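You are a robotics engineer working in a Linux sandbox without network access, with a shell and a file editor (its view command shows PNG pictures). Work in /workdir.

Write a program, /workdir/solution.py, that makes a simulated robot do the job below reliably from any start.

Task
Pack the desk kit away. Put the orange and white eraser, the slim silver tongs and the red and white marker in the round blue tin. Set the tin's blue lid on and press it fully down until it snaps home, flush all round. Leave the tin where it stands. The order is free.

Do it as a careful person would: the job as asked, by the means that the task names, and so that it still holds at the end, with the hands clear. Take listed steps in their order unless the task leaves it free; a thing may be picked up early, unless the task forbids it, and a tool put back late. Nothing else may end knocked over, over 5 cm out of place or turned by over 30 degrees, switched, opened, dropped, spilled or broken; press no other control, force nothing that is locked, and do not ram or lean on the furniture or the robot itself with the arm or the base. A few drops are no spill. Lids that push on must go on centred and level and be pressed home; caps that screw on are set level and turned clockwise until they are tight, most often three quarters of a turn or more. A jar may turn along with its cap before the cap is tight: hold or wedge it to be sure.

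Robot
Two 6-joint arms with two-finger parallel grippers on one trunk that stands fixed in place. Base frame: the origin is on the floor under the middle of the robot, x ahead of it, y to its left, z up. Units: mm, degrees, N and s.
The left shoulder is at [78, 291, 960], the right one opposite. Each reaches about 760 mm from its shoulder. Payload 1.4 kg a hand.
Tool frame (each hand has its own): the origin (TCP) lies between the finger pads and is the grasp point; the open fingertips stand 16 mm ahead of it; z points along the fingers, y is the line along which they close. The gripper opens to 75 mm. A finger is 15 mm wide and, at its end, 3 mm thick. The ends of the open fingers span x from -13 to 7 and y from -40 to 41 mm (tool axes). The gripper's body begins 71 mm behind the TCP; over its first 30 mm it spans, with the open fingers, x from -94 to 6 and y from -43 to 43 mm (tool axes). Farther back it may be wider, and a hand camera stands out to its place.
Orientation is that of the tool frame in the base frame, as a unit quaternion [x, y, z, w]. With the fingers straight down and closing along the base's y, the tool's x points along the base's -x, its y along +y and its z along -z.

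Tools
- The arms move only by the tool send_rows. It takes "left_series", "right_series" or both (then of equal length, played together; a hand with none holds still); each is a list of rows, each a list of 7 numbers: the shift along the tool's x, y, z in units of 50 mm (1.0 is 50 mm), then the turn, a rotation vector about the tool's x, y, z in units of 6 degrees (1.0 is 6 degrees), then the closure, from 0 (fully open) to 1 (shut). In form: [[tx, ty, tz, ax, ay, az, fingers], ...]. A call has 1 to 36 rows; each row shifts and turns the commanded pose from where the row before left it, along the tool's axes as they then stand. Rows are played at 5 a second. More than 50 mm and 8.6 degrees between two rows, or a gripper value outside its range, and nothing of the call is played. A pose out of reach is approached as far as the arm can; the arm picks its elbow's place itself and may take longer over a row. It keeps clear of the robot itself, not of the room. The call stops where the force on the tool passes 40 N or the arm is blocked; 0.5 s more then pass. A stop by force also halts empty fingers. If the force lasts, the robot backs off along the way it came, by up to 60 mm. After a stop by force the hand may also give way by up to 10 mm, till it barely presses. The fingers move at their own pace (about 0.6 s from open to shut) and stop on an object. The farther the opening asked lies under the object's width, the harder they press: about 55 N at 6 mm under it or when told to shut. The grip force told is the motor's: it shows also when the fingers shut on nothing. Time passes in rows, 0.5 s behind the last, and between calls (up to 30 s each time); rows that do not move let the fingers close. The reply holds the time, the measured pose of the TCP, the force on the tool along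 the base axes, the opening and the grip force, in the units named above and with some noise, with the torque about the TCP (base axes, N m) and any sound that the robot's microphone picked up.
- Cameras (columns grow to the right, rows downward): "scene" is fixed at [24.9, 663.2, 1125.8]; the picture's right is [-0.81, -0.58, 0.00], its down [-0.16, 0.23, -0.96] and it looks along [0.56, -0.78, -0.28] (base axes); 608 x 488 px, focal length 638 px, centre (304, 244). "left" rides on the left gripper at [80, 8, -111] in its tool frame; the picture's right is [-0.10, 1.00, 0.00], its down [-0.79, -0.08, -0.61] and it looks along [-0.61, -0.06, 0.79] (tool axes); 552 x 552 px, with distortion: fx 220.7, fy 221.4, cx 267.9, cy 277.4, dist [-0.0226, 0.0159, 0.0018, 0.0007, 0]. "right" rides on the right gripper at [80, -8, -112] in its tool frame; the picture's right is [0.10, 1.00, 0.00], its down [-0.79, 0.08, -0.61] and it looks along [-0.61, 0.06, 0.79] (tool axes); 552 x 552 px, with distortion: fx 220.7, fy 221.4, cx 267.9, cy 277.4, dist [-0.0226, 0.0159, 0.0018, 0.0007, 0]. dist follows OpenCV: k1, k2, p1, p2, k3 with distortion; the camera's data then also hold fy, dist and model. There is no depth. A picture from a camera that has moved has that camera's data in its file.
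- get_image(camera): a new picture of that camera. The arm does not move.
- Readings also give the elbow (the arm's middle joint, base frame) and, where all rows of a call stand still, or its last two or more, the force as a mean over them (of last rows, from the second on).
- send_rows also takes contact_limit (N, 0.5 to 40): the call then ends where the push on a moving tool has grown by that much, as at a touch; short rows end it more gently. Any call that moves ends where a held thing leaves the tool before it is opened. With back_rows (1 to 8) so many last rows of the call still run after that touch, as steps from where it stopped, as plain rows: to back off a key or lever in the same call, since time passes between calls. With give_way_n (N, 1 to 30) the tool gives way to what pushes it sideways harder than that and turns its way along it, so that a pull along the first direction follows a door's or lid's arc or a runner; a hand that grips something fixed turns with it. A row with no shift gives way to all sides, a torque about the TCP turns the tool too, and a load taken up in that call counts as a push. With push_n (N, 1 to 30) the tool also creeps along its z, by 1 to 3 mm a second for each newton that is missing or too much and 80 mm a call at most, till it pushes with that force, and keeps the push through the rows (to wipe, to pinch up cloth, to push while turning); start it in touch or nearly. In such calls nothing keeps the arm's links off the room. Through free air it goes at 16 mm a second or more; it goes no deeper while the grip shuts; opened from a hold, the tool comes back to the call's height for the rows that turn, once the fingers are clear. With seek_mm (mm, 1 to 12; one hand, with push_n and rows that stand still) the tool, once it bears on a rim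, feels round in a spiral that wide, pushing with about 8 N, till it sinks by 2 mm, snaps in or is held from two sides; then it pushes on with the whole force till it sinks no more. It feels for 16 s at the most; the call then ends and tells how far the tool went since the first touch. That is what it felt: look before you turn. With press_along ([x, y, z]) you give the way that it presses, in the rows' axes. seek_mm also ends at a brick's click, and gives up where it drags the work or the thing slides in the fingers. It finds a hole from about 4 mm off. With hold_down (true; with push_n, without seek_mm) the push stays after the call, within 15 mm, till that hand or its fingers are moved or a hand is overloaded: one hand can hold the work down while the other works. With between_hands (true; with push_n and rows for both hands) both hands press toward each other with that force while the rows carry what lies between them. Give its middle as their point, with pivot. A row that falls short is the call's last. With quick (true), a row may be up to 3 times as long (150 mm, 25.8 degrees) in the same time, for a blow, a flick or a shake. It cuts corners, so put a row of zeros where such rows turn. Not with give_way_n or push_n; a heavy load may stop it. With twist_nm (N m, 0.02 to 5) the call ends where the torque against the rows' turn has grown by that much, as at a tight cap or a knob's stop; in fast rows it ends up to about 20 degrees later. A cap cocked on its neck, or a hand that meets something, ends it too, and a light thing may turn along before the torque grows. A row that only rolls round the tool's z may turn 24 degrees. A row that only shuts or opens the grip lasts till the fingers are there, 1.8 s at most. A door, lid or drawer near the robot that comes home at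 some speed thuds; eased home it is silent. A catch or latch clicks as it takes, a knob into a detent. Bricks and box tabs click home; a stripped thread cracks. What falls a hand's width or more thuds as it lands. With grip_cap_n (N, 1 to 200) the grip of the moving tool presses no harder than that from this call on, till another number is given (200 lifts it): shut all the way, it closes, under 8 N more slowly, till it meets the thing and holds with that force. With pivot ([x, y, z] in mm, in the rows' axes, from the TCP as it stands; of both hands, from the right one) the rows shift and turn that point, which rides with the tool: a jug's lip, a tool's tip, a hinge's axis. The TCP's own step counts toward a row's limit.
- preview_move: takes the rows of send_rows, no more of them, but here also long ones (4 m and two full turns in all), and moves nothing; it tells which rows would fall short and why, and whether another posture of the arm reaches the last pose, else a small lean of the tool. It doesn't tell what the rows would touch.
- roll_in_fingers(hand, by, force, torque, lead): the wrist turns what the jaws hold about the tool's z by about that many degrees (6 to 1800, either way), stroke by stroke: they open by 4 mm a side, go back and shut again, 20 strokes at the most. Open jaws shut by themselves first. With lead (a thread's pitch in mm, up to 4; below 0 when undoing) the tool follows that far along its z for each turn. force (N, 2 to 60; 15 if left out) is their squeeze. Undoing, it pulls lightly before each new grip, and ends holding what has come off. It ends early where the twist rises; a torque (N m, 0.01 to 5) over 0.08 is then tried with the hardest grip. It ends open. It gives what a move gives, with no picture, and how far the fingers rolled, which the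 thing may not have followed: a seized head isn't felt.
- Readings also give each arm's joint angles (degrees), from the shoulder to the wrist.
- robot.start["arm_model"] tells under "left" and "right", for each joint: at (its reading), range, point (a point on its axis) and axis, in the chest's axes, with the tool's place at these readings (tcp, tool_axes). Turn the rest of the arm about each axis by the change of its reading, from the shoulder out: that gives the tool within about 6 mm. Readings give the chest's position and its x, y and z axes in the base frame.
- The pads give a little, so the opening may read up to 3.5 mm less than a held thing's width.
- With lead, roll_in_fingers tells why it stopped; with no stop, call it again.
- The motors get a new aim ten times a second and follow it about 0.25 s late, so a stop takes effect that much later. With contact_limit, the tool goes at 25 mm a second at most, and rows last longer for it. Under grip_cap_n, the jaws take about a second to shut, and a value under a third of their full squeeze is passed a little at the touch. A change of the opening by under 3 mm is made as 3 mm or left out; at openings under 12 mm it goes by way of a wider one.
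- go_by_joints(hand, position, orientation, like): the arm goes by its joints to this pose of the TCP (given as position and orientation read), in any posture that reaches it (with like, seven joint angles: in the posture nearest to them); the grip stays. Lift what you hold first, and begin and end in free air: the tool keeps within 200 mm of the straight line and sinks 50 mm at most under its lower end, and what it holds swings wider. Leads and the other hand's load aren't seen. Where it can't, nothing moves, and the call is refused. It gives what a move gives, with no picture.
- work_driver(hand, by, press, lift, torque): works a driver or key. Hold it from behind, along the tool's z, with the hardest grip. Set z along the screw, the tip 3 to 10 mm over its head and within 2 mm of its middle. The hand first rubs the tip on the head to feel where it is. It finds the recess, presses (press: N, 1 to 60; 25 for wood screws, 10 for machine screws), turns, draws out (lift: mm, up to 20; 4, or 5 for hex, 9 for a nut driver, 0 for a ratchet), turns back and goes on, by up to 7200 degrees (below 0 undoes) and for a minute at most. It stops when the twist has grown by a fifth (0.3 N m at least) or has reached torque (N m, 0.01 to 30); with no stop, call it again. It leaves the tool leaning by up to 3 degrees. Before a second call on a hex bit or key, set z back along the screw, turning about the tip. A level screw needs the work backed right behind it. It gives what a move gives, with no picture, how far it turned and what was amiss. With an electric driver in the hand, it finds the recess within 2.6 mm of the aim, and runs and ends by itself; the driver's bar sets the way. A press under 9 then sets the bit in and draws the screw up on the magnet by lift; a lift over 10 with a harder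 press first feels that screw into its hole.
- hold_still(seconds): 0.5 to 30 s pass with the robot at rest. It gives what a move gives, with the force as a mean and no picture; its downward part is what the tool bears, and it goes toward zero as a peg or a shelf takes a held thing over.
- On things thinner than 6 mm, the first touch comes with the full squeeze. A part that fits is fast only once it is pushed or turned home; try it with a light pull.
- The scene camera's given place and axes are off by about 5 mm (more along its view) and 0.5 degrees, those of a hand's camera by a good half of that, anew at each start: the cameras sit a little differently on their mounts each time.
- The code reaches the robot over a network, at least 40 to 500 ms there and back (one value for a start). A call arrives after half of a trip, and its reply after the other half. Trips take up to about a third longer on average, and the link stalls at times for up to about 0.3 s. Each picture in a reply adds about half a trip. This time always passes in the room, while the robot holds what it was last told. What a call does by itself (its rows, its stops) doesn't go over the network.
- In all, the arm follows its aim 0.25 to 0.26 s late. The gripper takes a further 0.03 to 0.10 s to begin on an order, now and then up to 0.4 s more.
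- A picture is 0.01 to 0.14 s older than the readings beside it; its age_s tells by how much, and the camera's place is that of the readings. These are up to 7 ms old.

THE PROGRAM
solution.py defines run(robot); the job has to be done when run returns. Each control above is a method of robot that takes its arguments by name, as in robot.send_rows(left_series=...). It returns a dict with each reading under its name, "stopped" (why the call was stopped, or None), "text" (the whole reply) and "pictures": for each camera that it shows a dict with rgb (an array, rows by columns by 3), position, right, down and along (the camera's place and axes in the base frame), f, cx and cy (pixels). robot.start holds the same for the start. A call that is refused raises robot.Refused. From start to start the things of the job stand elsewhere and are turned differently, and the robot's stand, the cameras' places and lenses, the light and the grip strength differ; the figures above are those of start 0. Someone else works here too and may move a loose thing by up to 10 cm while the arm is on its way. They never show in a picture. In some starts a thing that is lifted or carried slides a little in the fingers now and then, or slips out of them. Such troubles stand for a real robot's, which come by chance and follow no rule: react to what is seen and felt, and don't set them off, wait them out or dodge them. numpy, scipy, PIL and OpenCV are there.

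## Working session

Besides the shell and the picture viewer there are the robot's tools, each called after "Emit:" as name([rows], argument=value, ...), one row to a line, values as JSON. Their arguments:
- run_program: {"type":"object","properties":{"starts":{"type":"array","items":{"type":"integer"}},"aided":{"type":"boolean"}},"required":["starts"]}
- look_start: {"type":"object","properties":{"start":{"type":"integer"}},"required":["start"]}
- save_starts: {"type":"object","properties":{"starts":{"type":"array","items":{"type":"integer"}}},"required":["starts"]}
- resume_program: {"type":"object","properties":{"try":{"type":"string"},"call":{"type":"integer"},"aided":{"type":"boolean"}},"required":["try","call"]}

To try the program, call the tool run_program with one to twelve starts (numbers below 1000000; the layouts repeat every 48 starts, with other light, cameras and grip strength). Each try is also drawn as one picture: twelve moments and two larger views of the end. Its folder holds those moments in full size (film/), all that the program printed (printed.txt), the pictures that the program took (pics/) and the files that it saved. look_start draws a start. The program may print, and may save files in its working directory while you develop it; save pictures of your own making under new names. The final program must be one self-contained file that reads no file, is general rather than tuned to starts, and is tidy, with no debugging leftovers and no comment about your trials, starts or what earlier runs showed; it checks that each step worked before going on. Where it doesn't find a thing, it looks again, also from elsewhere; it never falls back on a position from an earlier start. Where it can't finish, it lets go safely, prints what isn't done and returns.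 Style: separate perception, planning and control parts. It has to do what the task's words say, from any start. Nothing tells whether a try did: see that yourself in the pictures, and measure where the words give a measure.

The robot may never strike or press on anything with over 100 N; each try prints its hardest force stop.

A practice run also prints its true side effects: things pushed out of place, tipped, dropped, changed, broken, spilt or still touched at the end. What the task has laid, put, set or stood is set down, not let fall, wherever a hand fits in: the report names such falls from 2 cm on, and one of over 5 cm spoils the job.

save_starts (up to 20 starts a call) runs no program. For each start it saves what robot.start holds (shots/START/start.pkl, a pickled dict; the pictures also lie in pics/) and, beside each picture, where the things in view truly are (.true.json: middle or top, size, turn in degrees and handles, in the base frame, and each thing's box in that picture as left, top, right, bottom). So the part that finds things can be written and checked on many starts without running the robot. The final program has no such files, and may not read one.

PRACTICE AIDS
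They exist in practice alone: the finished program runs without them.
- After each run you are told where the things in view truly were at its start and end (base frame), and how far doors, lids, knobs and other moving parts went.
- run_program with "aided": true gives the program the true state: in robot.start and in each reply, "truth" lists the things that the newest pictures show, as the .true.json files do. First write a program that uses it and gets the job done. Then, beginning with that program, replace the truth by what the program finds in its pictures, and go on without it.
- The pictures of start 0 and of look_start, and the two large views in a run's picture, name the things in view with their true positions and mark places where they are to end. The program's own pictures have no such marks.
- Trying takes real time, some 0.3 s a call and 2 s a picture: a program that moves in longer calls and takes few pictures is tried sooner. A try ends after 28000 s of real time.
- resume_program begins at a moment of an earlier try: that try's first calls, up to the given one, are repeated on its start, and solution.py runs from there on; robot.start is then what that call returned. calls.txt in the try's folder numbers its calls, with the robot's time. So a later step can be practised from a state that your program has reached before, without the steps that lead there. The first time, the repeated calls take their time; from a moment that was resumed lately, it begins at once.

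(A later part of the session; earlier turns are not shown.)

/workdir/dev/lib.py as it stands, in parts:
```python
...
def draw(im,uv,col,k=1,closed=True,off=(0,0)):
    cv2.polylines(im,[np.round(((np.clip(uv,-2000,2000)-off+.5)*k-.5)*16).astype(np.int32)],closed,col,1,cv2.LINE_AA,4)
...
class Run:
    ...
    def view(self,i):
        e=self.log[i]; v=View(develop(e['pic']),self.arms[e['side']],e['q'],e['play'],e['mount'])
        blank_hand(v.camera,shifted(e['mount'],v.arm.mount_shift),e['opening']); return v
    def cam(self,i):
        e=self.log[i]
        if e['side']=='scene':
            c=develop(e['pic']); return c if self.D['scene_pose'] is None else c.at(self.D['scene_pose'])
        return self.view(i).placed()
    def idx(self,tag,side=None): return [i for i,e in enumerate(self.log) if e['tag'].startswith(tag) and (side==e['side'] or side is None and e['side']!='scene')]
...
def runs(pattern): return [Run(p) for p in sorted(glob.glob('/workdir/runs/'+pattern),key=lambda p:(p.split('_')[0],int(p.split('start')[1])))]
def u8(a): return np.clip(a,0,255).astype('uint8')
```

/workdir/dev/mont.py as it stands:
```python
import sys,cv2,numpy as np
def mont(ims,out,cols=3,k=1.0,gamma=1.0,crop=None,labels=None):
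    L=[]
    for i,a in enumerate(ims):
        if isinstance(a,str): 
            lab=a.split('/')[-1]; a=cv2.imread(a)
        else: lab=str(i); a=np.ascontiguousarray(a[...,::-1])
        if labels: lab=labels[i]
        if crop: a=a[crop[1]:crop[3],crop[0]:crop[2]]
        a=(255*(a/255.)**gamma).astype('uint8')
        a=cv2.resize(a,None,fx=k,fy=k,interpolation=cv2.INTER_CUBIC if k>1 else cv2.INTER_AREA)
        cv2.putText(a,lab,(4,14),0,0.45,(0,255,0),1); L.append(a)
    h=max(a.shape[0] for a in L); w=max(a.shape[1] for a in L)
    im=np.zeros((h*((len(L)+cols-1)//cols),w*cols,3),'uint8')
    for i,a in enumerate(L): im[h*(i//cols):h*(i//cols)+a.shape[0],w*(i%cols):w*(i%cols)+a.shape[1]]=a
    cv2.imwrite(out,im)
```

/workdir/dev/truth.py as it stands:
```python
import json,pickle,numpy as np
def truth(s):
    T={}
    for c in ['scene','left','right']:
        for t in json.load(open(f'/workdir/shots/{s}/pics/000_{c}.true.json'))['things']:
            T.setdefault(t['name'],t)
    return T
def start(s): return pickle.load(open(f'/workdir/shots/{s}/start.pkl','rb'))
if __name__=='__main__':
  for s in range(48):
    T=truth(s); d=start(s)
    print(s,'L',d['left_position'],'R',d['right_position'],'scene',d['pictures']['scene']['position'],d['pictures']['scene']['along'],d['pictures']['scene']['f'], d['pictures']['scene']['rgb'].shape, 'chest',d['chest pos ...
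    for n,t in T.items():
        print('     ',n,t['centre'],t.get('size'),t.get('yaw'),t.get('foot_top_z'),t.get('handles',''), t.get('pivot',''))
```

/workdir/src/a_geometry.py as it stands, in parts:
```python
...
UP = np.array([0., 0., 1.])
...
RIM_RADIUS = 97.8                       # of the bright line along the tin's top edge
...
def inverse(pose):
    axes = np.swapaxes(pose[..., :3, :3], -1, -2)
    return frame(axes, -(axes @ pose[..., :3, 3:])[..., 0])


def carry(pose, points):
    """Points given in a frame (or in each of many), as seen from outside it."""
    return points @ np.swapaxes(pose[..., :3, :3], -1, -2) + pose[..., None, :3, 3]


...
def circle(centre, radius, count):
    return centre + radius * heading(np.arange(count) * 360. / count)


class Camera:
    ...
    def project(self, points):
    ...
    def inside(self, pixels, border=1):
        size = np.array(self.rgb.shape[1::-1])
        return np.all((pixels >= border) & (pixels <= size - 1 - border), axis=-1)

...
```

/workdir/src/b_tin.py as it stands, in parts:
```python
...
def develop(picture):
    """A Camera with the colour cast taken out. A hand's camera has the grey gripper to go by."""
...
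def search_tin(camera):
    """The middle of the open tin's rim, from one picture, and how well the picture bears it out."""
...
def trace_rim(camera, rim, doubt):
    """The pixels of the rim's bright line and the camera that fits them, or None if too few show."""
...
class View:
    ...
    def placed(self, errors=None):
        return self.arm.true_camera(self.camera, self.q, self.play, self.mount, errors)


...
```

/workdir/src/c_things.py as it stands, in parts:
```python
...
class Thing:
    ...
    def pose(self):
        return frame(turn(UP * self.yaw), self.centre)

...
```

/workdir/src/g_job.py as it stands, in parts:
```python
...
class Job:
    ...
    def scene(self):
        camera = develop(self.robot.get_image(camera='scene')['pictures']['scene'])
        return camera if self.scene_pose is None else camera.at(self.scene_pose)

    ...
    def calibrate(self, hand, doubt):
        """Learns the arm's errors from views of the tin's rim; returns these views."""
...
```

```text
[231]    truth held tongs true-model(out,left,up) [-7.4 -0.3 -4. ] tilt 2 model tilt 1.65 z [771.0, 775.0]
[231] release 0.84 9.59 [ -6.8 -36.7 -30.9]
[235]    truth over tongs true-model(out,left,up) [-5.3 -4.5 -5.2] tilt 25 model tilt 24.02 z [825.0, 850.0]
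[239] lower 8 [ 2.   0.1 -4.9]
[240] lower -4 [0.7 0.2 3.1]
[240]    truth set tongs true-model(out,left,up) [-5.7 -4.8 -1.9] tilt 25 model tilt 24.32 z [762.0, 782.0]
[256]    inside marker pen [ -7.5 -57.8 -61. ] yaw -7.0 tilt 137 [724.0, 773.0] (seen)
[256]    inside eraser [ -3.1 -78.9 -70. ] yaw 1.0 tilt 90 [729.0, 751.0] (seen)
[256]    inside stamp tongs [-15.  -38.6 -42. ] yaw -96.0 tilt 0 [767.0, 770.0] (seen)
[256] lid plan right 0.16 34.73
[267] hover lid 0.5 [1.2 1.5 0. ]
[273] shut 19.9 [-3.3  0.6 -4.8]
[275]    truth held lid true-model(out,left,up) [ -2.3   3.1 -37.4] tilt 0 model tilt 0.38 z [725.0, 759.0] rel tin [ -53. -238.] tin moved [0. 0.]
   !! 276.1 stopped in row 1 (right hand): the held thing left the tool; the commanded pose is now the measured one ['stopped in row 1 (right hand): the held thing left the tool; the commanded pose is now the measured one']
lid: it slipped out of the fingers
[308] lid plan right 0.16 34.73
[314] hover lid 0.51 [0.6 0.4 0. ]
[320] shut 19.7 [-2.4  0.7 -3.6]
[322]    truth held lid true-model(out,left,up) [-1.2  2.5 -1.9] tilt 1 model tilt 1.33 z [751.0, 790.0] rel tin [ -60. -237.] tin moved [0. 0.]
[326]    truth over lid true-model(out,left,up) [-1.5 -0.8 -1.2] tilt 1 model tilt 1.33 z [829.0, 867.0] rel tin [-11.  -6.] tin moved [0. 0.]
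[331]    truth near lid true-model(out,left,up) [-1.3  0.  -2.2] tilt 4 model tilt 3.9 z [817.0, 867.0] rel tin [-8. -3.] tin moved [0. 0.]
[334] way (-7, -4, 4) [ 0.7  0.4 -1.7]
[335] way (-3, -5, 4) [ 0.7  0.  -1.3]
[336] way (4, -5, 4) [2.7 0.7 1.9]
[337] way (4, -8, 2) [2.5 0.7 1.5]
[338] way (3, -12, 0) [1.8 0.2 0.2]
   !! 338.6 None ['heard: snap']
[339] way (2, -18, 0) [ 0.3 -0.2 -4.2]
[339]    truth on lid true-model(out,left,up) [-2.  -0.2 -0.3] tilt 0 model tilt 0.24 z [796.0, 830.0] rel tin [0. 0.] tin moved [0. 0.]
[341] press 5 [-0.4 -0.4  1.1] [-3.9, -2.2, 2.8]
[341]    truth pressed lid true-model(out,left,up) [-0.8 -0.2  0.8] tilt 0 model tilt 0.4 z [796.0, 830.0] rel tin [0. 0.] tin moved [0. 0.]
[352]    closed [620.0, -90.0, 813.0] 0 [796.0, 830.0] [620.0, -90.0, 767.0]

start 4: the program ran to its end; ended at 328 s after 211 calls; force stops 0; side effects: none; picture: runs/018_start4/film.png
truly, at the start (base frame, mm): eraser middle [423.0, -54.0, 731.0], turned -41.0 degrees; stamp tin middle [570.0, 15.0, 767.0], turned 180.0 degrees; stamp tongs middle [490.0, 180.0, 726.0], turned 43.0 degrees; marker pen middle [675.0, 179.0, 734.0], turned -157.0 degrees; lid middle [520.0, -225.0, 742.0], turned -180.0 degrees; stamp tongs leg middle [497.0, 172.0, 731.0], turned to -0.0 degrees (shut 0.0, open 4.0); hole punch lever middle [590.0, 25.0, 787.0], turned to -0.0 degrees (shut 0.0, open 16.0); hole punch middle [590.0, 15.0, 748.0], turned 180.0 degrees
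truly, at the end (base frame, mm): eraser middle [582.0, -28.0, 773.0], turned 0.0 degrees; stamp tin middle [570.0, 15.0, 767.0], turned 180.0 degrees; stamp tongs middle [578.0, -23.0, 780.0], turned 86.0 degrees; marker pen middle [574.0, -42.0, 750.0], turned -174.0 degrees; lid middle [570.0, 15.0, 813.0], turned -157.0 degrees
truly, parts that move: stamp tongs leg turns from 0 (shut) to 4 (open) degrees: -0 at the start, -0 to -0 on the way, -0 at the end; hole punch lever turns from 0 (shut) to 16 (open) degrees: -0 at the start, -0 to -0 on the way, -0 at the end
   inside marker pen [  2.5 -57.1 -60. ] yaw -174.0 tilt 14 [727.0, 774.0] (seen)
[226]    inside eraser [  7.9 -42.2 -37. ] yaw 0.0 tilt 0 [767.0, 779.0] (seen)
[226] plan left 0.46 Grasp(crosswise=False, lean=array([32.7]), along=array([4.6]), roll=array([-0.8]), skew=array([-0.3]), side=array([0.]), margin=array([14.]))
[239] recheck 0.77 (np.float64(0.77), array([ 1.1, -3.8]), np.float64(0.2)) (np.float64(0.77), array([ 1. , -3.8]), np.float64(0.2))
[239]    truth hover: true-prior [-2.8  1.9] true-seen [0.6 0.1]
[246] down [ 0.4 -1.   1.4]
[248] shut 7.0 [-2.1 -1.9  1.8]
[250]    truth held tongs true-model(out,left,up) [-0.4 -0.3  1.2] tilt 0 model tilt 0.68 z [774.0, 777.0]
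[250] release 0.22 8.43 [  5.  -37.3 -32.1]
[255]    truth over tongs true-model(out,left,up) [-1.1 -0.5  1.2] tilt 6 model tilt 5.88 z [833.0, 846.0]
[260] lower 8 [ 2.2 -0.9 -6.3]
[261] lower -4 [-2.3  2.  -5.5]
[261]    truth set tongs true-model(out,left,up) [-0.2 -0.3  2. ] tilt 7 model tilt 6.83 z [775.0, 791.0]
[278]    inside marker pen [  2.5 -57.1 -60. ] yaw -174.0 tilt 14 [727.0, 774.0] (seen)
[278]    inside eraser [ 10.9 -43.3 -37. ] yaw 0.0 tilt 0 [767.0, 779.0] (seen)
[278]    inside stamp tongs [  7.  -38.2 -30. ] yaw 86.0 tilt 0 [779.0, 781.0] (seen)
[278] lid plan right 0.17 34.44
[288] hover lid 0.59 [-0.6 -1.1  0. ]
[294] shut 19.9 [-3.7 -0.1 -1.6]
[296]    truth held lid true-model(out,left,up) [-0.5  2.4 -1.7] tilt 1 model tilt 1.01 z [758.0, 796.0] rel tin [ -52. -241.] tin moved [0. 0.]
[300]    truth over lid true-model(out,left,up) [-0.6 -0.  -1.8] tilt 1 model tilt 0.73 z [829.0, 867.0] rel tin [-9. -6.] tin moved [0. 0.]
[304]    truth near lid true-model(out,left,up) [-0.5  0.1 -2.7] tilt 4 model tilt 3.78 z [814.0, 864.0] rel tin [-7. -3.] tin moved [0. 0.]
[306] way (-7, -4, 4) [-0.5  0.  -2.4]
[307] way (-3, -5, 4) [-1.2  0.7 -1.3]
[308] way (4, -5, 4) [1.4 1.6 1.4]
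[309] way (4, -8, 2) [1.4 1.2 0.4]
[310] way (3, -12, 0) [ 1.2  0.8 -0.3]
[311] way (2, -18, 0) [-0.5  0.7 -5.3]
[311]    truth on lid true-model(out,left,up) [-0.3  0.3 -1. ] tilt 0 model tilt 0.11 z [797.0, 831.0] rel tin [1. 1.] tin moved [0. 0.]
   !! 312.2 None ['heard: snap']
[313] press 5 [-1.1  0.1  0.4] [5.7, 3.1, 4.3]
[315] press 12 [0.8 0.1 3.9] [3.1, 3.0, 10.4]
[315]    truth pressed lid true-model(out,left,up) [ 1.2 -0.9  3.2] tilt 0 model tilt 0.81 z [796.0, 830.0] rel tin [0. 0.] tin moved [0. 0.]
[328]    closed [570.0, 15.0, 813.0] 0 [796.0, 830.0] [570.0, 15.0, 767.0]

start 7: the program ran to its end; ended at 310 s after 199 calls; force stops 0; side effects: none; picture: runs/018_start7/film.png
truly, at the start (base frame, mm): eraser middle [485.0, -76.0, 731.0], turned -92.0 degrees; stamp tin middle [620.0, -74.0, 767.0], turned 180.0 degrees; stamp tongs middle [512.0, 116.0, 726.0], turned -158.0 degrees; marker pen middle [638.0, 186.0, 734.0], turned -169.0 degrees; lid middle [570.0, -314.0, 742.0], turned 180.0 degrees; stamp tongs leg middle [508.0, 125.0, 731.0], turned to -0.0 degrees (shut 0.0, open 4.0); hole punch lever middle [640.0, -64.0, 787.0], turned to -0.0 degrees (shut 0.0, open 16.0); hole punch middle [640.0, -74.0, 748.0], turned 180.0 degrees
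truly, at the end (base frame, mm): eraser middle [614.0, -148.0, 740.0], turned 177.0 degrees; stamp tin middle [620.0, -74.0, 767.0], turned 180.0 degrees; stamp tongs middle [604.0, -112.0, 768.0], turned -98.0 degrees; marker pen middle [620.0, -131.0, 753.0], turned 180.0 degrees; lid middle [620.0, -74.0, 813.0], turned -157.0 degrees
truly, parts that move: stamp tongs leg turns from 0 (shut) to 4 (open) degrees: -0 at the start, -0 to 0.2 on the way, -0 at the end; hole punch lever turns from 0 (shut) to 16 (open) degrees: -0 at the start, -0 to -0 on the way, -0 at the end
[228] shut 6.7 [-2.   1.3  0.2]
[229]    truth held tongs true-model(out,left,up) [-1.   1.2  0.9] tilt 0 model tilt 0.86 z [771.0, 774.0]
[229] release 0.71 8.56 [-16.9 -35.8 -31.9]
[234]    truth over tongs true-model(out,left,up) [-1.3 -0.3 -0.8] tilt 15 model tilt 15.33 z [829.0, 852.0]
[239] lower 8 [ 0.5  0.5 -7.9]
[240] lower -4 [-0.3  1.2  3.6]
[240]    truth set tongs true-model(out,left,up) [-1.2 -1.4  0. ] tilt 16 model tilt 15.89 z [760.0, 784.0]
[258]    inside marker pen [ -1.5 -57.  -57. ] yaw 180.0 tilt 59 [740.0, 767.0] (seen)
[258]    inside eraser [ -7.9 -73.8 -70. ] yaw 177.0 tilt 90 [729.0, 751.0] (seen)
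[258]    inside stamp tongs [-17.  -37.6 -42. ] yaw -98.0 tilt 0 [767.0, 770.0] (seen)
[258] lid plan right 0.24 39.84
[268] hover lid 0.53 [ 2.1 -0.5  0. ]
[275] shut 20.0 [-1.5  0.2 -1.7]
[276]    truth held lid true-model(out,left,up) [-5.4  3.  -0.7] tilt 1 model tilt 1.31 z [755.0, 794.0] rel tin [ -55. -239.] tin moved [0. 0.]
[280]    truth over lid true-model(out,left,up) [-2.7 -0.1  0.3] tilt 1 model tilt 1.04 z [829.0, 867.0] rel tin [-13.  -4.] tin moved [0. 0.]
[284]    truth near lid true-model(out,left,up) [-3.6 -0.5 -0.4] tilt 4 model tilt 4.18 z [817.0, 866.0] rel tin [-11.  -4.] tin moved [0. 0.]
[286] way (-7, -4, 4) [ 0.3  0.1 -1.7]
[287] way (-3, -5, 4) [-1.6 -0.1 -2.2]
[288] way (4, -5, 4) [0.5 0.3 1.1]
[289] way (4, -8, 2) [0.9 0.9 0.9]
[290] way (3, -12, 0) [-0.4  0.6  0.1]
[291] way (2, -18, 0) [-1.4 -0.2 -5. ]
[291]    truth on lid true-model(out,left,up) [-3.2  0.6  0.4] tilt 0 model tilt 0.03 z [797.0, 831.0] rel tin [0. 0.] tin moved [0. 0.]
[293] press 5 [-1.5 -0.9  0.1] [-0.4, 0.0, 3.4]
   !! 294.2 None ['heard: snap']
[295] press 12 [-0.5  0.   3.3] [-4.0, -1.2, 9.1]
   !! 296.8 stopped in row 2 (right hand): the arm was blocked; the commanded pose is now the measured one ['stops so far: 1', 'stopped in row 2 (right hand): the arm was blocked; the commanded pose is now the measured one']
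   !! 297.9 None ['stops so far: 1']
[298] press 20 [-2.6 -0.8  0.2] [0.6, 0.9, -0.5]
[298]    truth pressed lid true-model(out,left,up) [-2.3  0.8  0.7] tilt 0 model tilt 1.28 z [796.0, 830.0] rel tin [0. 0.] tin moved [0. 0.]
   !! 299.0 None ['stops so far: 1']
   !! 300.5 None ['stops so far: 1']
   !! 302.6 None ['stops so far: 1']
   !! 304.0 None ['stops so far: 1']
   !! 304.8 None ['stops so far: 1']
   !! 309.2 None ['stops so far: 1']
[309]    closed [620.0, -74.0, 813.0] 0 [796.0, 830.0] [620.0, -74.0, 767.0]
```

```bash
cd /workdir; grep -v "None \['stops" runs/018_start2/printed.txt | cut -c1-230 | head -60; echo; head -30 runs/018_start5/printed.txt | cut -c1-230
```

```text
[33] cal left [0, 1, 2, 3, 4, 5, 6, 7] [1.85, 1.32, 2.92, 1.46, 1.69, 1.15, 1.31, 1.44] [598.6  24.  769.2] [-3.9 -0.3  6.2]
[81] cal right [0, 1, 2, 3, 4, 5, 6, 7] [0.43, 0.23, 0.21, 0.22, 0.31, 0.29, 0.22, 0.23] [598.6  24.  769.2] [ 4.8 -0.  -3.1]
[91] found marker 0.87
[91] found eraser 0.92
[91] found tongs 0.85
[91] plan left 1.34 Grasp(crosswise=False, lean=array([36.7]), along=array([-29.5]), roll=array([-7.3]), skew=array([-1.4]), side=array([-0.4]), margin=array([10.9]))
[118] recheck 0.74 (np.float64(0.5), array([-14.1,  -7.2]), np.float64(-1.9)) (np.float64(0.48), array([ 1.9, -3.9]), np.float64(0.3))
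[118]    truth hover: true-prior [-10.9 -10.6] true-seen None
[126] locate marker 0.81 [684.9 216.7 693.2]
[126] plan left 1.15 Grasp(crosswise=False, lean=array([41.3]), along=array([-22.9]), roll=array([-1.8]), skew=array([0.2]), side=array([-0.6]), margin=array([11.5]))
[134] recheck 0.65 (np.float64(0.49), array([-17.7,  -4.4]), np.float64(-2.4)) (np.float64(0.44), array([11.5,  0.5]), np.float64(0.9))
[134]    truth hover: true-prior [-5.8 -8.9] true-seen None
marker: the left hand did not get to its place
[151] locate marker 0.81 [689.5 217.  693.2]
[151] plan left 0.98 Grasp(crosswise=False, lean=array([40.]), along=array([-34.2]), roll=array([-1.6]), skew=array([-0.3]), side=array([-0.6]), margin=array([9.8]))
[159] recheck 0.6 (np.float64(0.44), array([7.4, 0.8]), np.float64(1.0)) (np.float64(0.44), array([7.6, 0.7]), np.float64(1.0))
[159]    truth hover: true-prior [-10.4  -8.4] true-seen None
[167] locate marker 0.81 [684.5 216.4 693.2]
[167] plan left 0.91 Grasp(crosswise=False, lean=array([37.1]), along=array([-32.6]), roll=array([-1.8]), skew=array([-1.2]), side=array([-0.5]), margin=array([11.3]))
[176] recheck 0.53 (np.float64(0.48), array([10.3, -0.4]), np.float64(-2.2)) (np.float64(0.48), array([10.3, -0.4]), np.float64(-2.2))
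[176]    truth hover: true-prior [-5.3 -8.6] true-seen None
marker: the left hand did not get to its place
[192] locate marker 0.81 [685.3 216.6 693.2]
[192] plan left 0.98 Grasp(crosswise=False, lean=array([40.4]), along=array([-32.5]), roll=array([-3.2]), skew=array([1.8]), side=array([-1.]), margin=array([14.]))
[201] recheck 0.53 (np.float64(0.48), array([-17.6,  -3.1]), np.float64(-2.5)) (np.float64(0.43), array([15. , -0.4]), np.float64(-1.0))
[201]    truth hover: true-prior [-6.1 -8.7] true-seen None
[209] locate marker 0.81 [687.7 216.9 693.2]
[209] plan left 1.09 Grasp(crosswise=False, lean=array([39.8]), along=array([-31.3]), roll=array([-3.7]), skew=array([0.1]), side=array([-0.2]), margin=array([8.9]))
[218] recheck 0.71 (np.float64(0.45), array([ 8.5, -0.5]), np.float64(1.3)) (np.float64(0.45), array([ 8.4, -0.5]), np.float64(1.3))
[218]    truth hover: true-prior [-8.5 -8.7] true-seen [-16.8  -7. ]
marker: the left hand did not get to its place
[234] locate marker 0.81 [687.6 217.  693.2]
[234] plan left 0.88 Grasp(crosswise=False, lean=array([40.]), along=array([-32.1]), roll=array([-0.6]), skew=array([0.7]), side=array([-0.3]), margin=array([12.7]))
[243] recheck 0.54 (np.float64(0.44), array([7.6, 0.1]), np.float64(-3.1)) (np.float64(0.44), array([9.9, 0.7]), np.float64(1.1))
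[243]    truth hover: true-prior [-8.5 -8.8] true-seen None
[251] locate marker 0.81 [689.5 217.5 693.2]
[251] plan left 1.28 Grasp(crosswise=False, lean=array([42.4]), along=array([-25.]), roll=array([-7.1]), skew=array([0.7]), side=array([-1.]), margin=array([9.8]))
[259] recheck 0.63 (np.float64(0.42), array([ 9.1, -2.8]), np.float64(1.5)) (np.float64(0.44), array([ 5.8, -0.9]), np.float64(-0.7))
[259]    truth hover: true-prior [-10.3  -9. ] true-seen None
marker: the left hand did not get to its place
[269] plan right 0.52 Grasp(crosswise=False, lean=array([35.3]), along=array([-4.2]), roll=array([1.9]), skew=array([4.1]), side=array([0.1]), margin=array([13.9]))
[285] recheck 0.43 (np.float64(0.48), array([ 1.4, -1.1]), np.float64(1.4)) (np.float64(0.29), array([-43.3,  -8.4]), np.float64(-87.4))
[285]    truth hover: true-prior [-2.9 -1.2] true-seen [-1.2 -0.6]
[289] down [0.2 0.2 1.5]
[291] shut 20.7 [3.9 2.2 2.2]
[293]    truth held eraser true-model(out,left,up) [ 1.9 -3.5  1.6] tilt 0 model tilt 1.92 z [769.0, 781.0]
[293] release 0.18 9.3 [  1.  -36.9 -28.7]
[299]    truth over eraser true-model(out,left,up) [ 3.   0.  -0.2] tilt 7 model tilt 5.43 z [828.0, 846.0]
[303] lower 8 [ 0.6  0.6 -6.7]
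[304] lower -4 [-2.7  0.7 -1.4]
[304]    truth set eraser true-model(out,left,up) [ 3.3 -1.   1. ] tilt 7 model tilt 4.98 z [775.0, 792.0]
[319]    inside eraser [  9.  -76.3 -70. ] yaw -173.0 tilt 90 [729.0, 751.0] (seen)
[319] plan left 0.51 Grasp(crosswise=False, lean=array([41.5]), along=array([-14.5]), roll=array([-0.]), skew=array([-0.3]), side=array([0.2]), margin=array([12.]))
[332] recheck 0.77 (np.float64(0.45), array([-5.8, -7.4]), np.float64(-175.4)) (np.float64(0.62), array([-13.1, -11.3]), np.float64(-0.3))
[332]    truth hover: true-prior [-4.3  7.3] true-seen None
[341] locate tongs 0.87 [505.6 181.9 687.7]
[341] plan left 0.5 Grasp(crosswise=False, lean=array([36.1]), along=array([-16.1]), roll=array([-0.1]), skew=array([-2.3]), side=array([0.5]), margin=array([12.3]))
[350] recheck 0.77 (np.float64(0.47), array([ 13.3, -11.3]), np.float64(-172.2)) (np.float64(0.72), array([-22.8,  -7.3]), np.float64(-0.5))
[350]    truth hover: true-prior [0.2 8.4] true-seen None
tongs: the left hand did not get to its place

[35] cal left [0, 1, 2, 3, 4, 5, 6, 7] [0.46, 0.35, 0.27, 0.4, 0.49, 0.35, 0.27, 0.24] [405.4 413.3 807.3] [ 1.3 -0.5  0.1]
[89] cal right [0, 1, 2, 3, 4, 5, 6, 7] [0.28, 0.3, 0.36, 0.53, 1.07, 0.62, 0.42, 0.43] [405.4 413.3 807.3] [ 0.2 -1.1 -1.1]
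[100] found marker 0.69
[100] found eraser 0.86
[100] found tongs 0.73
[100] plan left 0.36 Grasp(crosswise=False, lean=array([8.9]), along=array([-2.3]), roll=array([0.7]), skew=array([0.]), side=array([-0.6]), margin=array([11.2]))
[128] recheck 0.51 (np.float64(0.22), array([12. , 13.8]), np.float64(-6.4)) (np.float64(0.8), array([-49.4, -87.6]), np.float64(-8.7))
[128]    truth hover: true-prior [-70.1 -73.6] true-seen None
[136] locate marker 0.61 [296.7 561.6 731.3]
[136] plan left 0.57 Grasp(crosswise=False, lean=array([13.]), along=array([23.1]), roll=array([2.1]), skew=array([-1.6]), side=array([-0.9]), margin=array([12.]))
[146] recheck 0.77 (np.float64(0.72), array([ 1.6, -0.5]), np.float64(-0.2)) (np.float64(0.72), array([ 1.6, -0.5]), np.float64(-0.1))
[146]    truth hover: true-prior [ 2.3 -3.6] true-seen [ 0.7 -3. ]
[150] down [2.2 1.  0.2]
[152] shut 16.8 [2.1 7.3 1.1]
[154]    truth held marker true-model(out,left,up) [-0.  -5.2  1.9] tilt 89 model tilt 1.89 z [775.0, 795.0]
[154] release 0.3 5.38 [ -0.  -38.  -29.6]
[160]    truth over marker true-model(out,left,up) [3.  1.  2.6] tilt 76 model tilt 13.1 z [828.0, 871.0]
[164] lower 8 [ 0.7  0.8 -6.3]
[165] lower -4 [-0.2  0.6  2.1]
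[165]    truth set marker true-model(out,left,up) [2.9 0.  3.7] tilt 76 model tilt 13.02 z [760.0, 803.0]
[183]    inside marker pen [  3.5 -41.7 -33. ] yaw 46.0 tilt 72 [764.0, 790.0] (seen)
[183] plan left 0.38 Grasp(crosswise=False, lean=array([18.6]), along=array([-1.8]), roll=array([5.5]), skew=array([-0.9]), side=array([-1.]), margin=array([10.6]))
[196] recheck 0.77 (np.float64(0.72), array([0.7, 0.6]), np.float64(-0.5)) (np.float64(0.72), array([0.7, 0.6]), np.float64(-0.4))
[196]    truth hover: true-prior [1.7 1.3] true-seen [1.4 0.4]
[205] down [ -6.3   4.5 -26. ]
[208] shut 0.0 [ -5.1   4.5 -24.8]
eraser: the fingers did not close on it
[220] locate eraser 0.87 [296.4 308.7 728.3]
[220] plan left 0.39 Grasp(crosswise=False, lean=array([18.2]), along=array([-0.3]), roll=array([5.1]), skew=array([-0.9]), side=array([-1.]), margin=array([10.1]))
[230] recheck 0.77 (np.float64(0.81), array([-0.6, -0.5]), np.float64(-0.6)) (np.float64(0.81), array([-0.6, -0.5]), np.float64(-0.6))
```

```bash
cd /workdir && grep -h -E "^(marker|eraser|tongs|lid):|\] cal " runs/018_start*/printed.txt -H | cut -c9-200 | sed 's/printed.txt//' | grep -v start5/
```

```text
_start2/:[33] cal left [0, 1, 2, 3, 4, 5, 6, 7] [1.85, 1.32, 2.92, 1.46, 1.69, 1.15, 1.31, 1.44] [598.6  24.  769.2] [-3.9 -0.3  6.2]
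_start2/:[81] cal right [0, 1, 2, 3, 4, 5, 6, 7] [0.43, 0.23, 0.21, 0.22, 0.31, 0.29, 0.22, 0.23] [598.6  24.  769.2] [ 4.8 -0.  -3.1]
_start2/:marker: the left hand did not get to its place
_start2/:marker: the left hand did not get to its place
_start2/:marker: the left hand did not get to its place
_start2/:marker: the left hand did not get to its place
_start2/:tongs: the left hand did not get to its place
_start2/:tongs: the left hand did not get to its place
_start20/:[31] cal left [0, 1, 2, 3, 4, 5, 6, 7] [0.31, 0.36, 0.35, 0.43, 0.64, 0.41, 0.29, 0.33] [658.6  51.2 810.2] [ 6.4  1.8 -6.8]
_start20/:[76] cal right [0, 1, 2, 3, 4, 5, 6, 7] [0.31, 0.3, 0.28, 0.3, 0.26, 0.31, 0.23, 0.31] [658.6  51.2 810.2] [ 0.9 -2.8  0.2]
_start3/:[32] cal left [0, 1, 2, 3, 4, 5, 6, 7] [0.49, 0.31, 0.38, 0.29, 0.45, 0.35, 0.38, 0.39] [620.9 -86.7 807.9] [ 2.2 -0.3  2.7]
_start3/:[80] cal right [0, 1, 2, 3, 4, 5, 6, 7] [0.33, 0.35, 0.37, 0.42, 0.49, 0.44, 0.3, 0.35] [620.9 -86.7 807.9] [ 2.  -1.8  3.7]
_start3/:lid: it slipped out of the fingers
_start35/:[35] cal left [0, 1, 2, 3, 4, 5, 6, 7] [0.33, 0.31, 0.41, 0.33, 0.45, 0.39, 0.32, 0.45] [703.3   2.  810.6] [-0.4  0.8 -1.5]
_start35/:[89] cal right [0, 1, 2, 3, 4, 5, 6, 7] [0.38, 0.29, 0.34, 0.46, 0.54, 0.24, 0.36, 0.36] [703.3   2.  810.6] [-0.9 -0.7 -1.7]
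_start36/:[34] cal left [0, 1, 2, 3, 4, 5, 6, 7] [0.42, 0.39, 0.34, 0.39, 0.39, 0.38, 0.35, 0.39] [568.7  28.8 810.9] [ 5.8  1.5 -2.4]
_start36/:[82] cal right [0, 1, 2, 3, 4, 5, 6, 7] [0.29, 0.42, 0.28, 0.43, 0.34, 0.32, 0.34, 0.21] [568.7  28.8 810.9] [0.8 1.7 5.4]
_start36/:marker: it slipped out of the fingers
_start4/:[33] cal left [0, 1, 2, 3, 4, 5, 6, 7] [0.35, 0.38, 0.41, 0.35, 0.44, 0.4, 0.37, 0.28] [574.7  20.3 809.2] [ 1.7  2.6 -1.8]
_start4/:[82] cal right [0, 1, 2, 3, 4, 5, 6, 7] [0.31, 0.34, 0.34, 0.37, 0.3, 0.33, 0.35, 0.32] [574.7  20.3 809.2] [ 4.4  1.  -6. ]
_start40/:[30] cal left [0, 1, 2, 3, 4, 5, 6, 7] [0.32, 0.29, 0.29, 0.3, 0.21, 0.31, 0.28, 0.28] [708.  -54.6 809.2] [ 3.7  2.2 -1.6]
_start40/:[75] cal right [0, 1, 2, 3, 4, 5, 6, 7] [0.39, 0.28, 0.37, 0.28, 0.35, 0.44, 0.28, 0.37] [708.  -54.6 809.2] [ 4.7  0.9 -0.7]
_start41/:[37] cal left [0, 1, 2, 3, 4, 5, 6, 7] [0.27, 0.27, 0.27, 0.35, 0.33, 0.58, 0.37, 0.28] [695.9  -1.4 811.2] [-0.5  5.5 -6.3]
_start41/:[92] cal right [0, 1, 2, 3, 4, 5, 6, 7] [0.34, 0.3, 0.29, 0.33, 0.43, 0.3, 0.34, 0.32] [695.9  -1.4 811.2] [ 2.   1.1 -0.4]
_start47/:[32] cal left [0, 1, 2, 3, 4, 5, 6, 7] [0.38, 0.38, 0.34, 0.4, 0.38, 0.3, 0.29, 0.39] [670.2   5.5 807.6] [-2.1 -1.7  6.7]
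_start47/:[80] cal right [0, 1, 2, 3, 4, 5, 6, 7] [0.42, 0.32, 0.44, 0.39, 0.41, 0.3, 0.34, 0.48] [670.2   5.5 807.6] [-2.2  0.3  2.1]
_start47/:tongs: it slipped out of the fingers
_start47/:lid: the lid no longer lies where it did
_start6/:[39] cal left [0, 1, 2, 3, 4, 5, 6, 7] [0.31, 0.27, 0.32, 0.27, 0.42, 0.34, 0.29, 0.32] [524.7 -61.8 811.2] [-3.  -1.1  2.1]
_start6/:[97] cal right [0, 1, 2, 3, 4, 5, 6, 7] [0.29, 0.29, 0.34, 0.36, 0.59, 0.35, 0.25, 0.24] [524.7 -61.8 811.2] [-3.6  2.5  2.2]
_start6/:lid: it slipped out of the fingers
_start6/:lid: it slipped out of the fingers
_start7/:[32] cal left [0, 1, 2, 3, 4, 5, 6, 7] [0.39, 0.3, 0.37, 0.52, 0.39, 0.26, 0.3, 0.41] [623.9 -74.1 808.4] [2.3 0.3 2.3]
_start7/:[81] cal right [0, 1, 2, 3, 4, 5, 6, 7] [0.32, 0.29, 0.29, 0.35, 0.52, 0.27, 0.22, 0.26] [623.9 -74.1 808.4] [ 1.  -0.8 -3.6]
```

```bash
cd /workdir && ls runs/018_start5 | head; sed -n 30,42p runs/018_start5/printed.txt | cut -c1-200; awk '{print}' runs/018_start5/calls.txt | sed -n 118,140p | cut -c1-260
```

```text
calls.txt
film
film.png
log.pkl
pics
printed.txt
solution.py
[230] recheck 0.77 (np.float64(0.81), array([-0.6, -0.5]), np.float64(-0.6)) (np.float64(0.81), array([-0.6, -0.5]), np.float64(-0.6))
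[230]    truth hover: true-prior [4.2 0.8] true-seen [4.4 1.6]
eraser: the left hand did not get to its place
[242] locate eraser 0.87 [298.  307.8 728.3]
[242] plan left 0.4 Grasp(crosswise=False, lean=array([18.3]), along=array([-3.7]), roll=array([5.2]), skew=array([-0.4]), side=array([-0.4]), margin=array([11.1]))
[255] recheck 0.77 (np.float64(0.71), array([ 0.9, -0.2]), np.float64(-0.4)) (np.float64(0.71), array([ 0.9, -0.2]), np.float64(-0.4))
[255]    truth hover: true-prior [2.4 0.8] true-seen [1.5 0.5]
[263] down [  1.2   2.3 -28.7]
[266] shut 0.0 [  2.2   1.9 -27.6]
eraser: the fingers did not close on it
[277] locate eraser 0.87 [295.6 309.  728.3]
[277] plan left 0.4 Grasp(crosswise=False, lean=array([15.1]), along=array([-1.8]), roll=array([6.2]), skew=array([-0.5]), side=array([-0.4]), margin=array([11.2]))
[287] recheck 0.77 (np.float64(0.81), array([-0.1, -1. ]), np.float64(-0.1)) (np.float64(0.81), array([-0.1, -1. ]), np.float64(-0.1))
118 209.5 s send_rows
119 212.6 s send_rows
120 214.4 s send_rows
121 216.0 s send_rows
122 217.0 s send_rows
123 217.3 s get_image
124 218.7 s send_rows
125 219.7 s send_rows
126 220.0 s get_image
127 227.9 s send_rows
128 229.0 s send_rows
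129 230.0 s send_rows
130 230.3 s get_image
131 231.8 s send_rows
132 233.3 s send_rows
133 234.3 s send_rows
134 235.9 s send_rows
135 237.3 s send_rows
136 238.3 s send_rows
137 238.6 s get_image
138 241.1 s send_rows
139 242.1 s send_rows
140 242.3 s get_image
```

```bash
cd /workdir && cat > dev/t62.py <<'E'
from lib import *
R=Run('018_start2')
rim,score=search_tin(develop(start(2)['pictures']['scene'])); print(rim,score)
arm=R.arms['left']; arm.errors=arm.USUAL; arm.mount_shift=np.zeros(3)
views=[]; S={}; ims=[]
for n,i in enumerate(R.idx('cal','left')):
    v=R.view(i); views.append(v)
    t=trace_rim(v.placed(),rim,9. if S else 15.)
    im=u8(v.camera.rgb).copy()
    draw(im,v.placed().project(circle(rim,RIM_RADIUS,60)),(255,0,0))
    if t:
        S[n]=v,t[0]
        for p in t[0]: cv2.circle(im,tuple(np.round(p).astype(int)),1,(0,255,0),-1)
        rim,m=calibrate(arm,list(S.values()),rim,40.); print(n,len(t[0]),rim,m.round(2).tolist())
    ims.append(im[:340])
mont(ims,'/workdir/pics/t62.png',4,.8)
E
cd dev && python3 t62.py
```

```text
[603. -31. 770.] 0.7059514
0 118 [596.1 -26.8 792.8] [0.29]
2 153 [588.2 -28.  812. ] [2.18, 1.53]
4 132 [582.8  11.9 843.5] [3.14, 2.52, 1.96]
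5 189 [583.   18.  832.8] [3.71, 1.79, 2.29, 2.39]
6 233 [585.2  21.4 810.6] [4.45, 1.64, 2.26, 1.93, 1.8]
7 209 [587.   23.  797.8] [4.83, 1.59, 2.12, 1.9, 1.43, 1.22]
```

View /workdir/pics/t62.png

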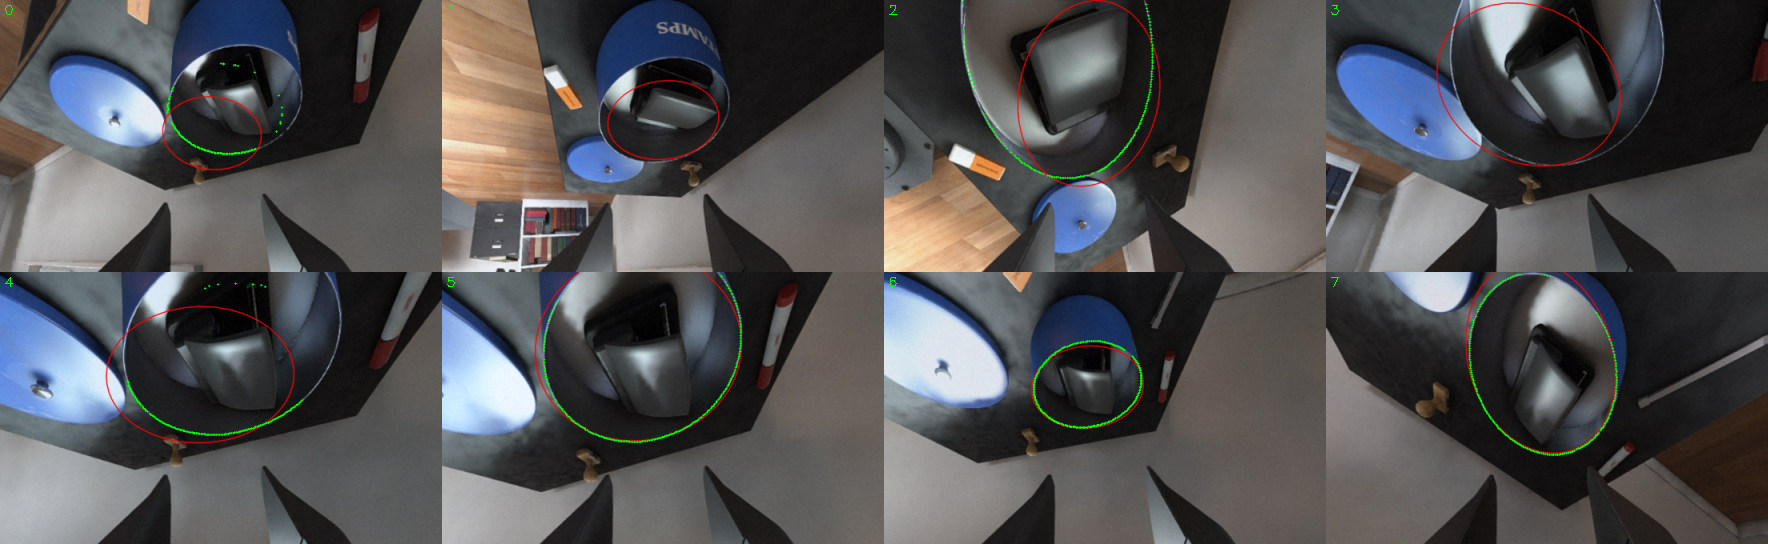

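```bash
cd /workdir && ls runs/018_start2/pics | head -5; cat > dev/t63.py <<'E'
from lib import *
import glob
ims=[]
for r in ('017_start2','018_start2'):
    f=sorted(glob.glob(f'/workdir/runs/{r}/pics/*scene.png'))[0]; print(f)
    pic=json.load(open(f[:-4]+'.json')); pic['rgb']=cv2.imread(f)[...,::-1]
    c=develop(pic); rim,score=search_tin(c); print(rim,score)
    im=u8(c.rgb).copy()
    draw(im,c.project(circle(rim,98,60)),(255,0,0)); draw(im,c.project(circle(rim-85*UP,98,60)),(255,0,0))
    draw(im,c.project(circle(np.array([570,25,810.]),98,60)),(0,255,0))
    ims.append(im)
mont(ims,'/workdir/pics/t63.png',2,1.3)
for s in range(48):
    c=develop(start(s)['pictures']['scene']); rim,score=search_tin(c); print(s,rim-np.r_[truth(s)['stamp tin']['centre'][:2],810],round(score,2),end=' | ')
E
cd dev && python3 t63.py
```

```text
000_left.json
000_left.png
000_right.json
000_right.png
000_scene.json
/workdir/runs/017_start2/pics/000_scene.png
[603. -31. 770.] 0.7059514
/workdir/runs/018_start2/pics/000_scene.png
[603. -31. 770.] 0.7059514
0 [ 7. -5.  0.] 0.88 | 1 [ 8. -6. -3.] 0.97 | 2 [ 33. -56. -40.] 0.71 | 3 [ 0. -6. -8.] 0.89 | 4 [-3. -6. -1.] 0.88 | 5 [ 21. -23. -17.] 0.86 | 6 [9. 7. 7.] 0.89 | 7 [ -4. -17.  -5.] 0.85 | 8 [ 3.  6. -5.] 0.97 | 9 [ -1. -39. -15.] 0.85 | 10 [3. 6. 2.] 0.85 | 11 [ -7. -10.   9.] 0.86 | 12 [ 9. -1. -1.] 0.82 | 13 [-5.  1. -1.] 0.86 | 14 [ -8.   6. -17.] 0.97 | 15 [  8. -10.  -6.] 0.96 | 16 [ 6. 11. -6.] 0.78 | 17 [-1. 40. -8.] 0.9 | 18 [ 1. -6.  4.] 0.96 | 19 [  3.  -8. -12.] 0.89 | 20 [-13.  -9.  11.] 0.96 | 21 [  4. -12. -10.] 0.84 | 22 [ 5.  3. -6.] 0.84 | 23 [-5. -5. -5.] 0.92 | 24 [-3.  2. 13.] 0.92 | 25 [ 12. -20. -14.] 0.76 | 26 [-9.  4. -9.] 0.85 | 27 [-4. 10.  3.] 0.82 | 28 [ 5. -1.  0.] 0.89 | 29 [ 3.  0. -3.] 0.83 | 30 [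 -1.  -7. -17.] 0.82 | 31 [-2.  7. -5.] 0.86 | 32 [-2.  1. -5.] 0.88 | 33 [  0.   9. -16.] 0.94 | 34 [  7. -11.  -5.] 0.86 | 35 [7. 7. 3.] 0.89 | 36 [-5.  8. -4.] 0.79 | 37 [ -6. -11.  -9.] 0.89 | 38 [ 14. -37. -12.] 0.85 | 39 [ 9.  1. -2.] 0.95 | 40 [-1.  1. -4.] 0.86 | 41 [17. 20. -6.] 0.9 | 42 [ -5. -13.  11.] 0.84 | 43 [  6. -31. -12.] 0.87 | 44 [-4. -2. -3.] 0.86 | 45 [ 1. 10. -5.] 0.89 | 46 [ -1. -18. -14.] 0.9 | 47 [  1. -22.  -1.] 0.81 | 
```

View /workdir/pics/t63.png

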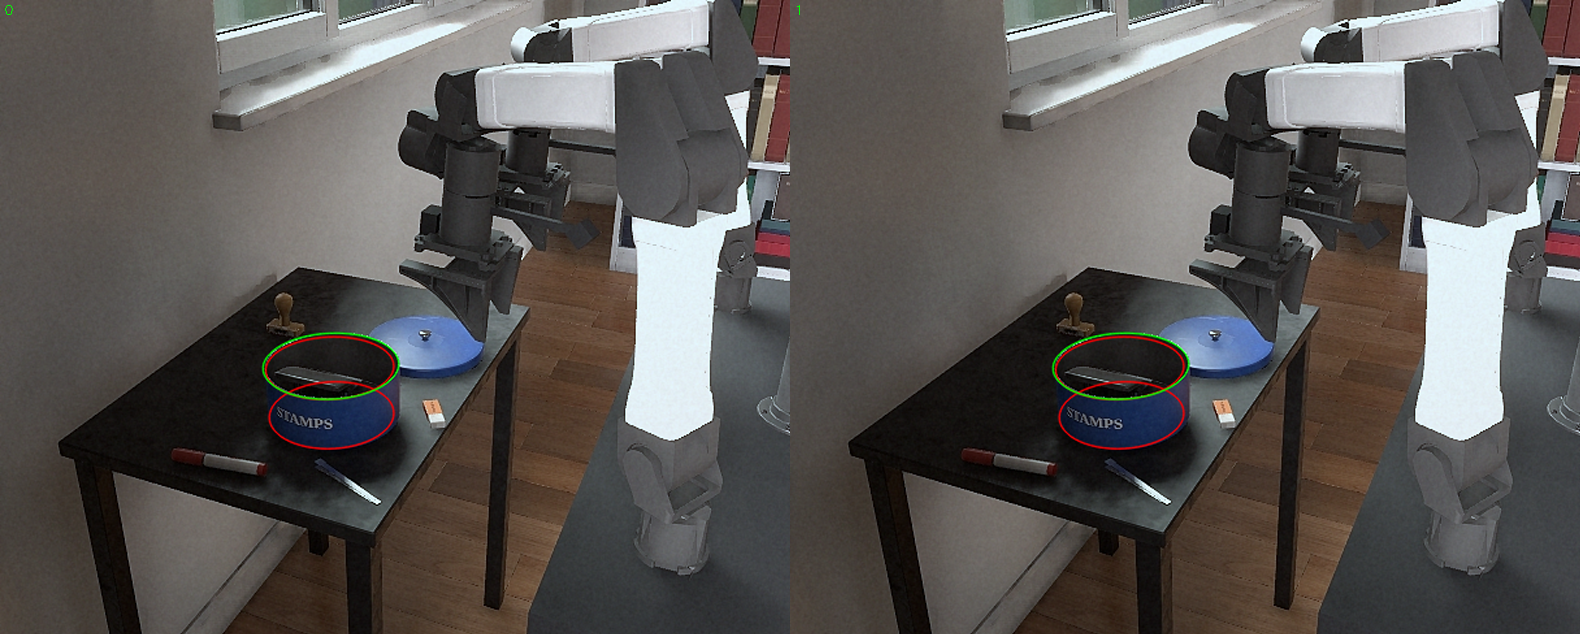

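```bash
cd /workdir && cat > dev/t64.py <<'E'
from lib import *
for R in runs('016_*')+runs('018_*'):
    out=[]
    for i in R.idx('cal'):
        c=R.cam(i); t=trace_rim(c,R.rim,3.)
        if not t: out.append('--'); continue
        vis=t[1].inside(t[1].project(circle(R.rim,RIM_RADIUS,240)),6).sum()
        out.append(f"{len(t[0])/vis:.2f}")
    c=develop(start(R.s)['pictures']['scene']); rim,_=search_tin(c); t=trace_rim(c,rim,3.)
    est=None
    if t: est=carry(c.pose@inverse(t[1].pose),rim[None])[0]-np.r_[R.T0['stamp tin']['centre'][:2],810]
    print(R.name,*out,'| scene',t and len(t[0]),est)
E
cd dev && python3 t64.py
```

```text
016_start0 0.88 0.86 0.90 0.93 0.99 0.90 0.97 0.98 0.96 0.96 0.98 0.96 0.95 0.97 0.97 0.98 | scene 208 [-3.5  7.3  4.1]
016_start5 0.88 0.83 0.89 0.94 0.88 1.02 0.98 0.96 0.92 0.85 0.98 0.55 0.54 -- 0.78 0.91 | scene 180 [ 1.2 -6.7 -3. ]
016_start6 0.93 0.95 0.96 0.95 0.97 0.97 0.94 0.97 0.97 0.88 0.95 0.80 0.73 0.77 0.73 0.88 | scene 189 [9.5 7.7 8.3]
016_start9 0.88 0.82 0.82 0.85 0.88 0.93 0.98 0.92 0.98 0.87 0.85 0.93 1.00 1.02 0.97 1.00 | scene 195 [-3.6 -9.7 -2.6]
016_start13 0.99 0.91 0.95 0.97 1.00 1.00 0.94 1.00 0.97 0.95 0.86 0.88 0.86 0.85 0.84 1.03 | scene 214 [-4.9  1.3  0.8]
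016_start20 0.84 0.82 0.80 0.68 0.68 0.75 0.75 0.90 0.82 0.71 0.95 0.74 0.87 0.87 0.97 0.97 | scene 197 [-7.8 -4.3  8.4]
016_start29 0.96 0.78 0.76 0.76 0.75 0.86 0.87 0.86 0.92 0.82 0.79 0.84 0.86 0.99 0.97 0.95 | scene 186 [ 4.7 -0.7 -4.1]
016_start35 0.78 0.83 0.80 0.86 0.86 0.82 0.78 0.88 0.71 0.62 0.83 0.66 0.76 0.57 0.76 0.84 | scene 180 [ 6.7 10.7  6.4]
016_start36 0.81 0.88 0.82 0.88 0.85 0.89 0.90 0.91 0.95 0.94 0.96 0.93 0.98 0.99 0.92 1.00 | scene 212 [-1.6  2.5 -8.4]
016_start40 0.72 0.72 0.75 0.78 0.80 0.69 0.70 0.77 0.68 0.69 0.89 0.66 0.78 0.67 0.78 0.99 | scene 198 [-0.3 -2.7 -5.5]
016_start44 0.83 0.80 0.85 0.86 0.82 0.96 0.98 0.92 0.88 0.99 0.99 0.93 1.04 0.90 0.85 0.93 | scene 217 [-1.5 -6.3 -4.5]
016_start47 0.88 0.87 0.88 0.96 1.01 0.80 0.75 0.97 0.93 0.84 0.92 0.82 0.89 0.91 0.93 0.91 | scene 174 [-5.9 -7.   3.6]
018_start2 0.83 0.75 0.90 0.90 0.97 0.94 0.97 0.93 0.92 0.98 1.00 1.00 0.95 0.93 0.89 0.94 | scene 201 [-0.3 -5.5 -2. ]
018_start3 0.82 0.82 0.88 0.94 0.93 0.97 0.94 0.89 0.90 0.85 0.90 0.91 0.95 0.94 0.93 0.98 | scene 197 [-2.4 -7.2 -8.7]
018_start4 0.77 0.80 0.85 0.82 0.83 0.94 0.99 0.92 0.94 0.99 1.03 0.97 0.97 0.91 0.83 0.95 | scene 210 [ -0.6 -10.6  -4. ]
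018_start5 0.91 0.82 0.87 0.94 0.88 1.02 0.97 0.98 0.97 0.83 0.99 0.48 0.53 -- 0.75 0.92 | scene 180 [ 1.2 -6.7 -3. ]
018_start6 0.95 0.94 1.00 1.00 0.97 0.95 0.95 0.98 0.94 0.88 0.93 0.83 0.68 0.71 0.74 0.86 | scene 189 [9.5 7.7 8.3]
018_start7 0.96 0.78 0.74 0.75 0.81 0.98 1.00 0.88 0.96 1.00 0.96 0.99 1.00 1.01 0.99 1.00 | scene 210 [-5.2 -7.5  1.4]
018_start20 0.80 0.82 0.77 0.69 0.72 0.75 0.75 0.89 0.79 0.72 0.96 0.74 0.85 0.87 0.97 0.96 | scene 197 [-7.8 -4.3  8.4]
018_start35 0.82 0.78 0.82 0.84 0.88 0.79 0.77 0.87 0.74 0.66 0.84 0.69 0.73 0.57 0.77 0.84 | scene 180 [ 6.7 10.7  6.4]
018_start36 0.84 0.89 0.84 0.90 0.88 0.88 0.90 0.90 0.95 0.94 0.95 0.94 0.96 0.98 0.90 0.99 | scene 212 [-1.6  2.5 -8.4]
018_start40 0.71 0.69 0.79 0.81 0.80 0.69 0.69 0.76 0.72 0.68 0.89 0.69 0.80 0.70 0.78 1.00 | scene 198 [-0.3 -2.7 -5.5]
018_start41 0.78 0.80 0.84 0.79 0.82 0.78 0.77 0.94 0.80 0.72 0.91 0.74 0.89 0.68 0.85 1.00 | scene 132 [ 1.8 -6.7  3.5]
018_start47 0.82 0.85 0.87 0.93 1.03 0.78 0.82 0.96 0.94 0.84 0.92 0.82 0.95 0.91 0.94 0.88 | scene 174 [-5.9 -7.   3.6]
```

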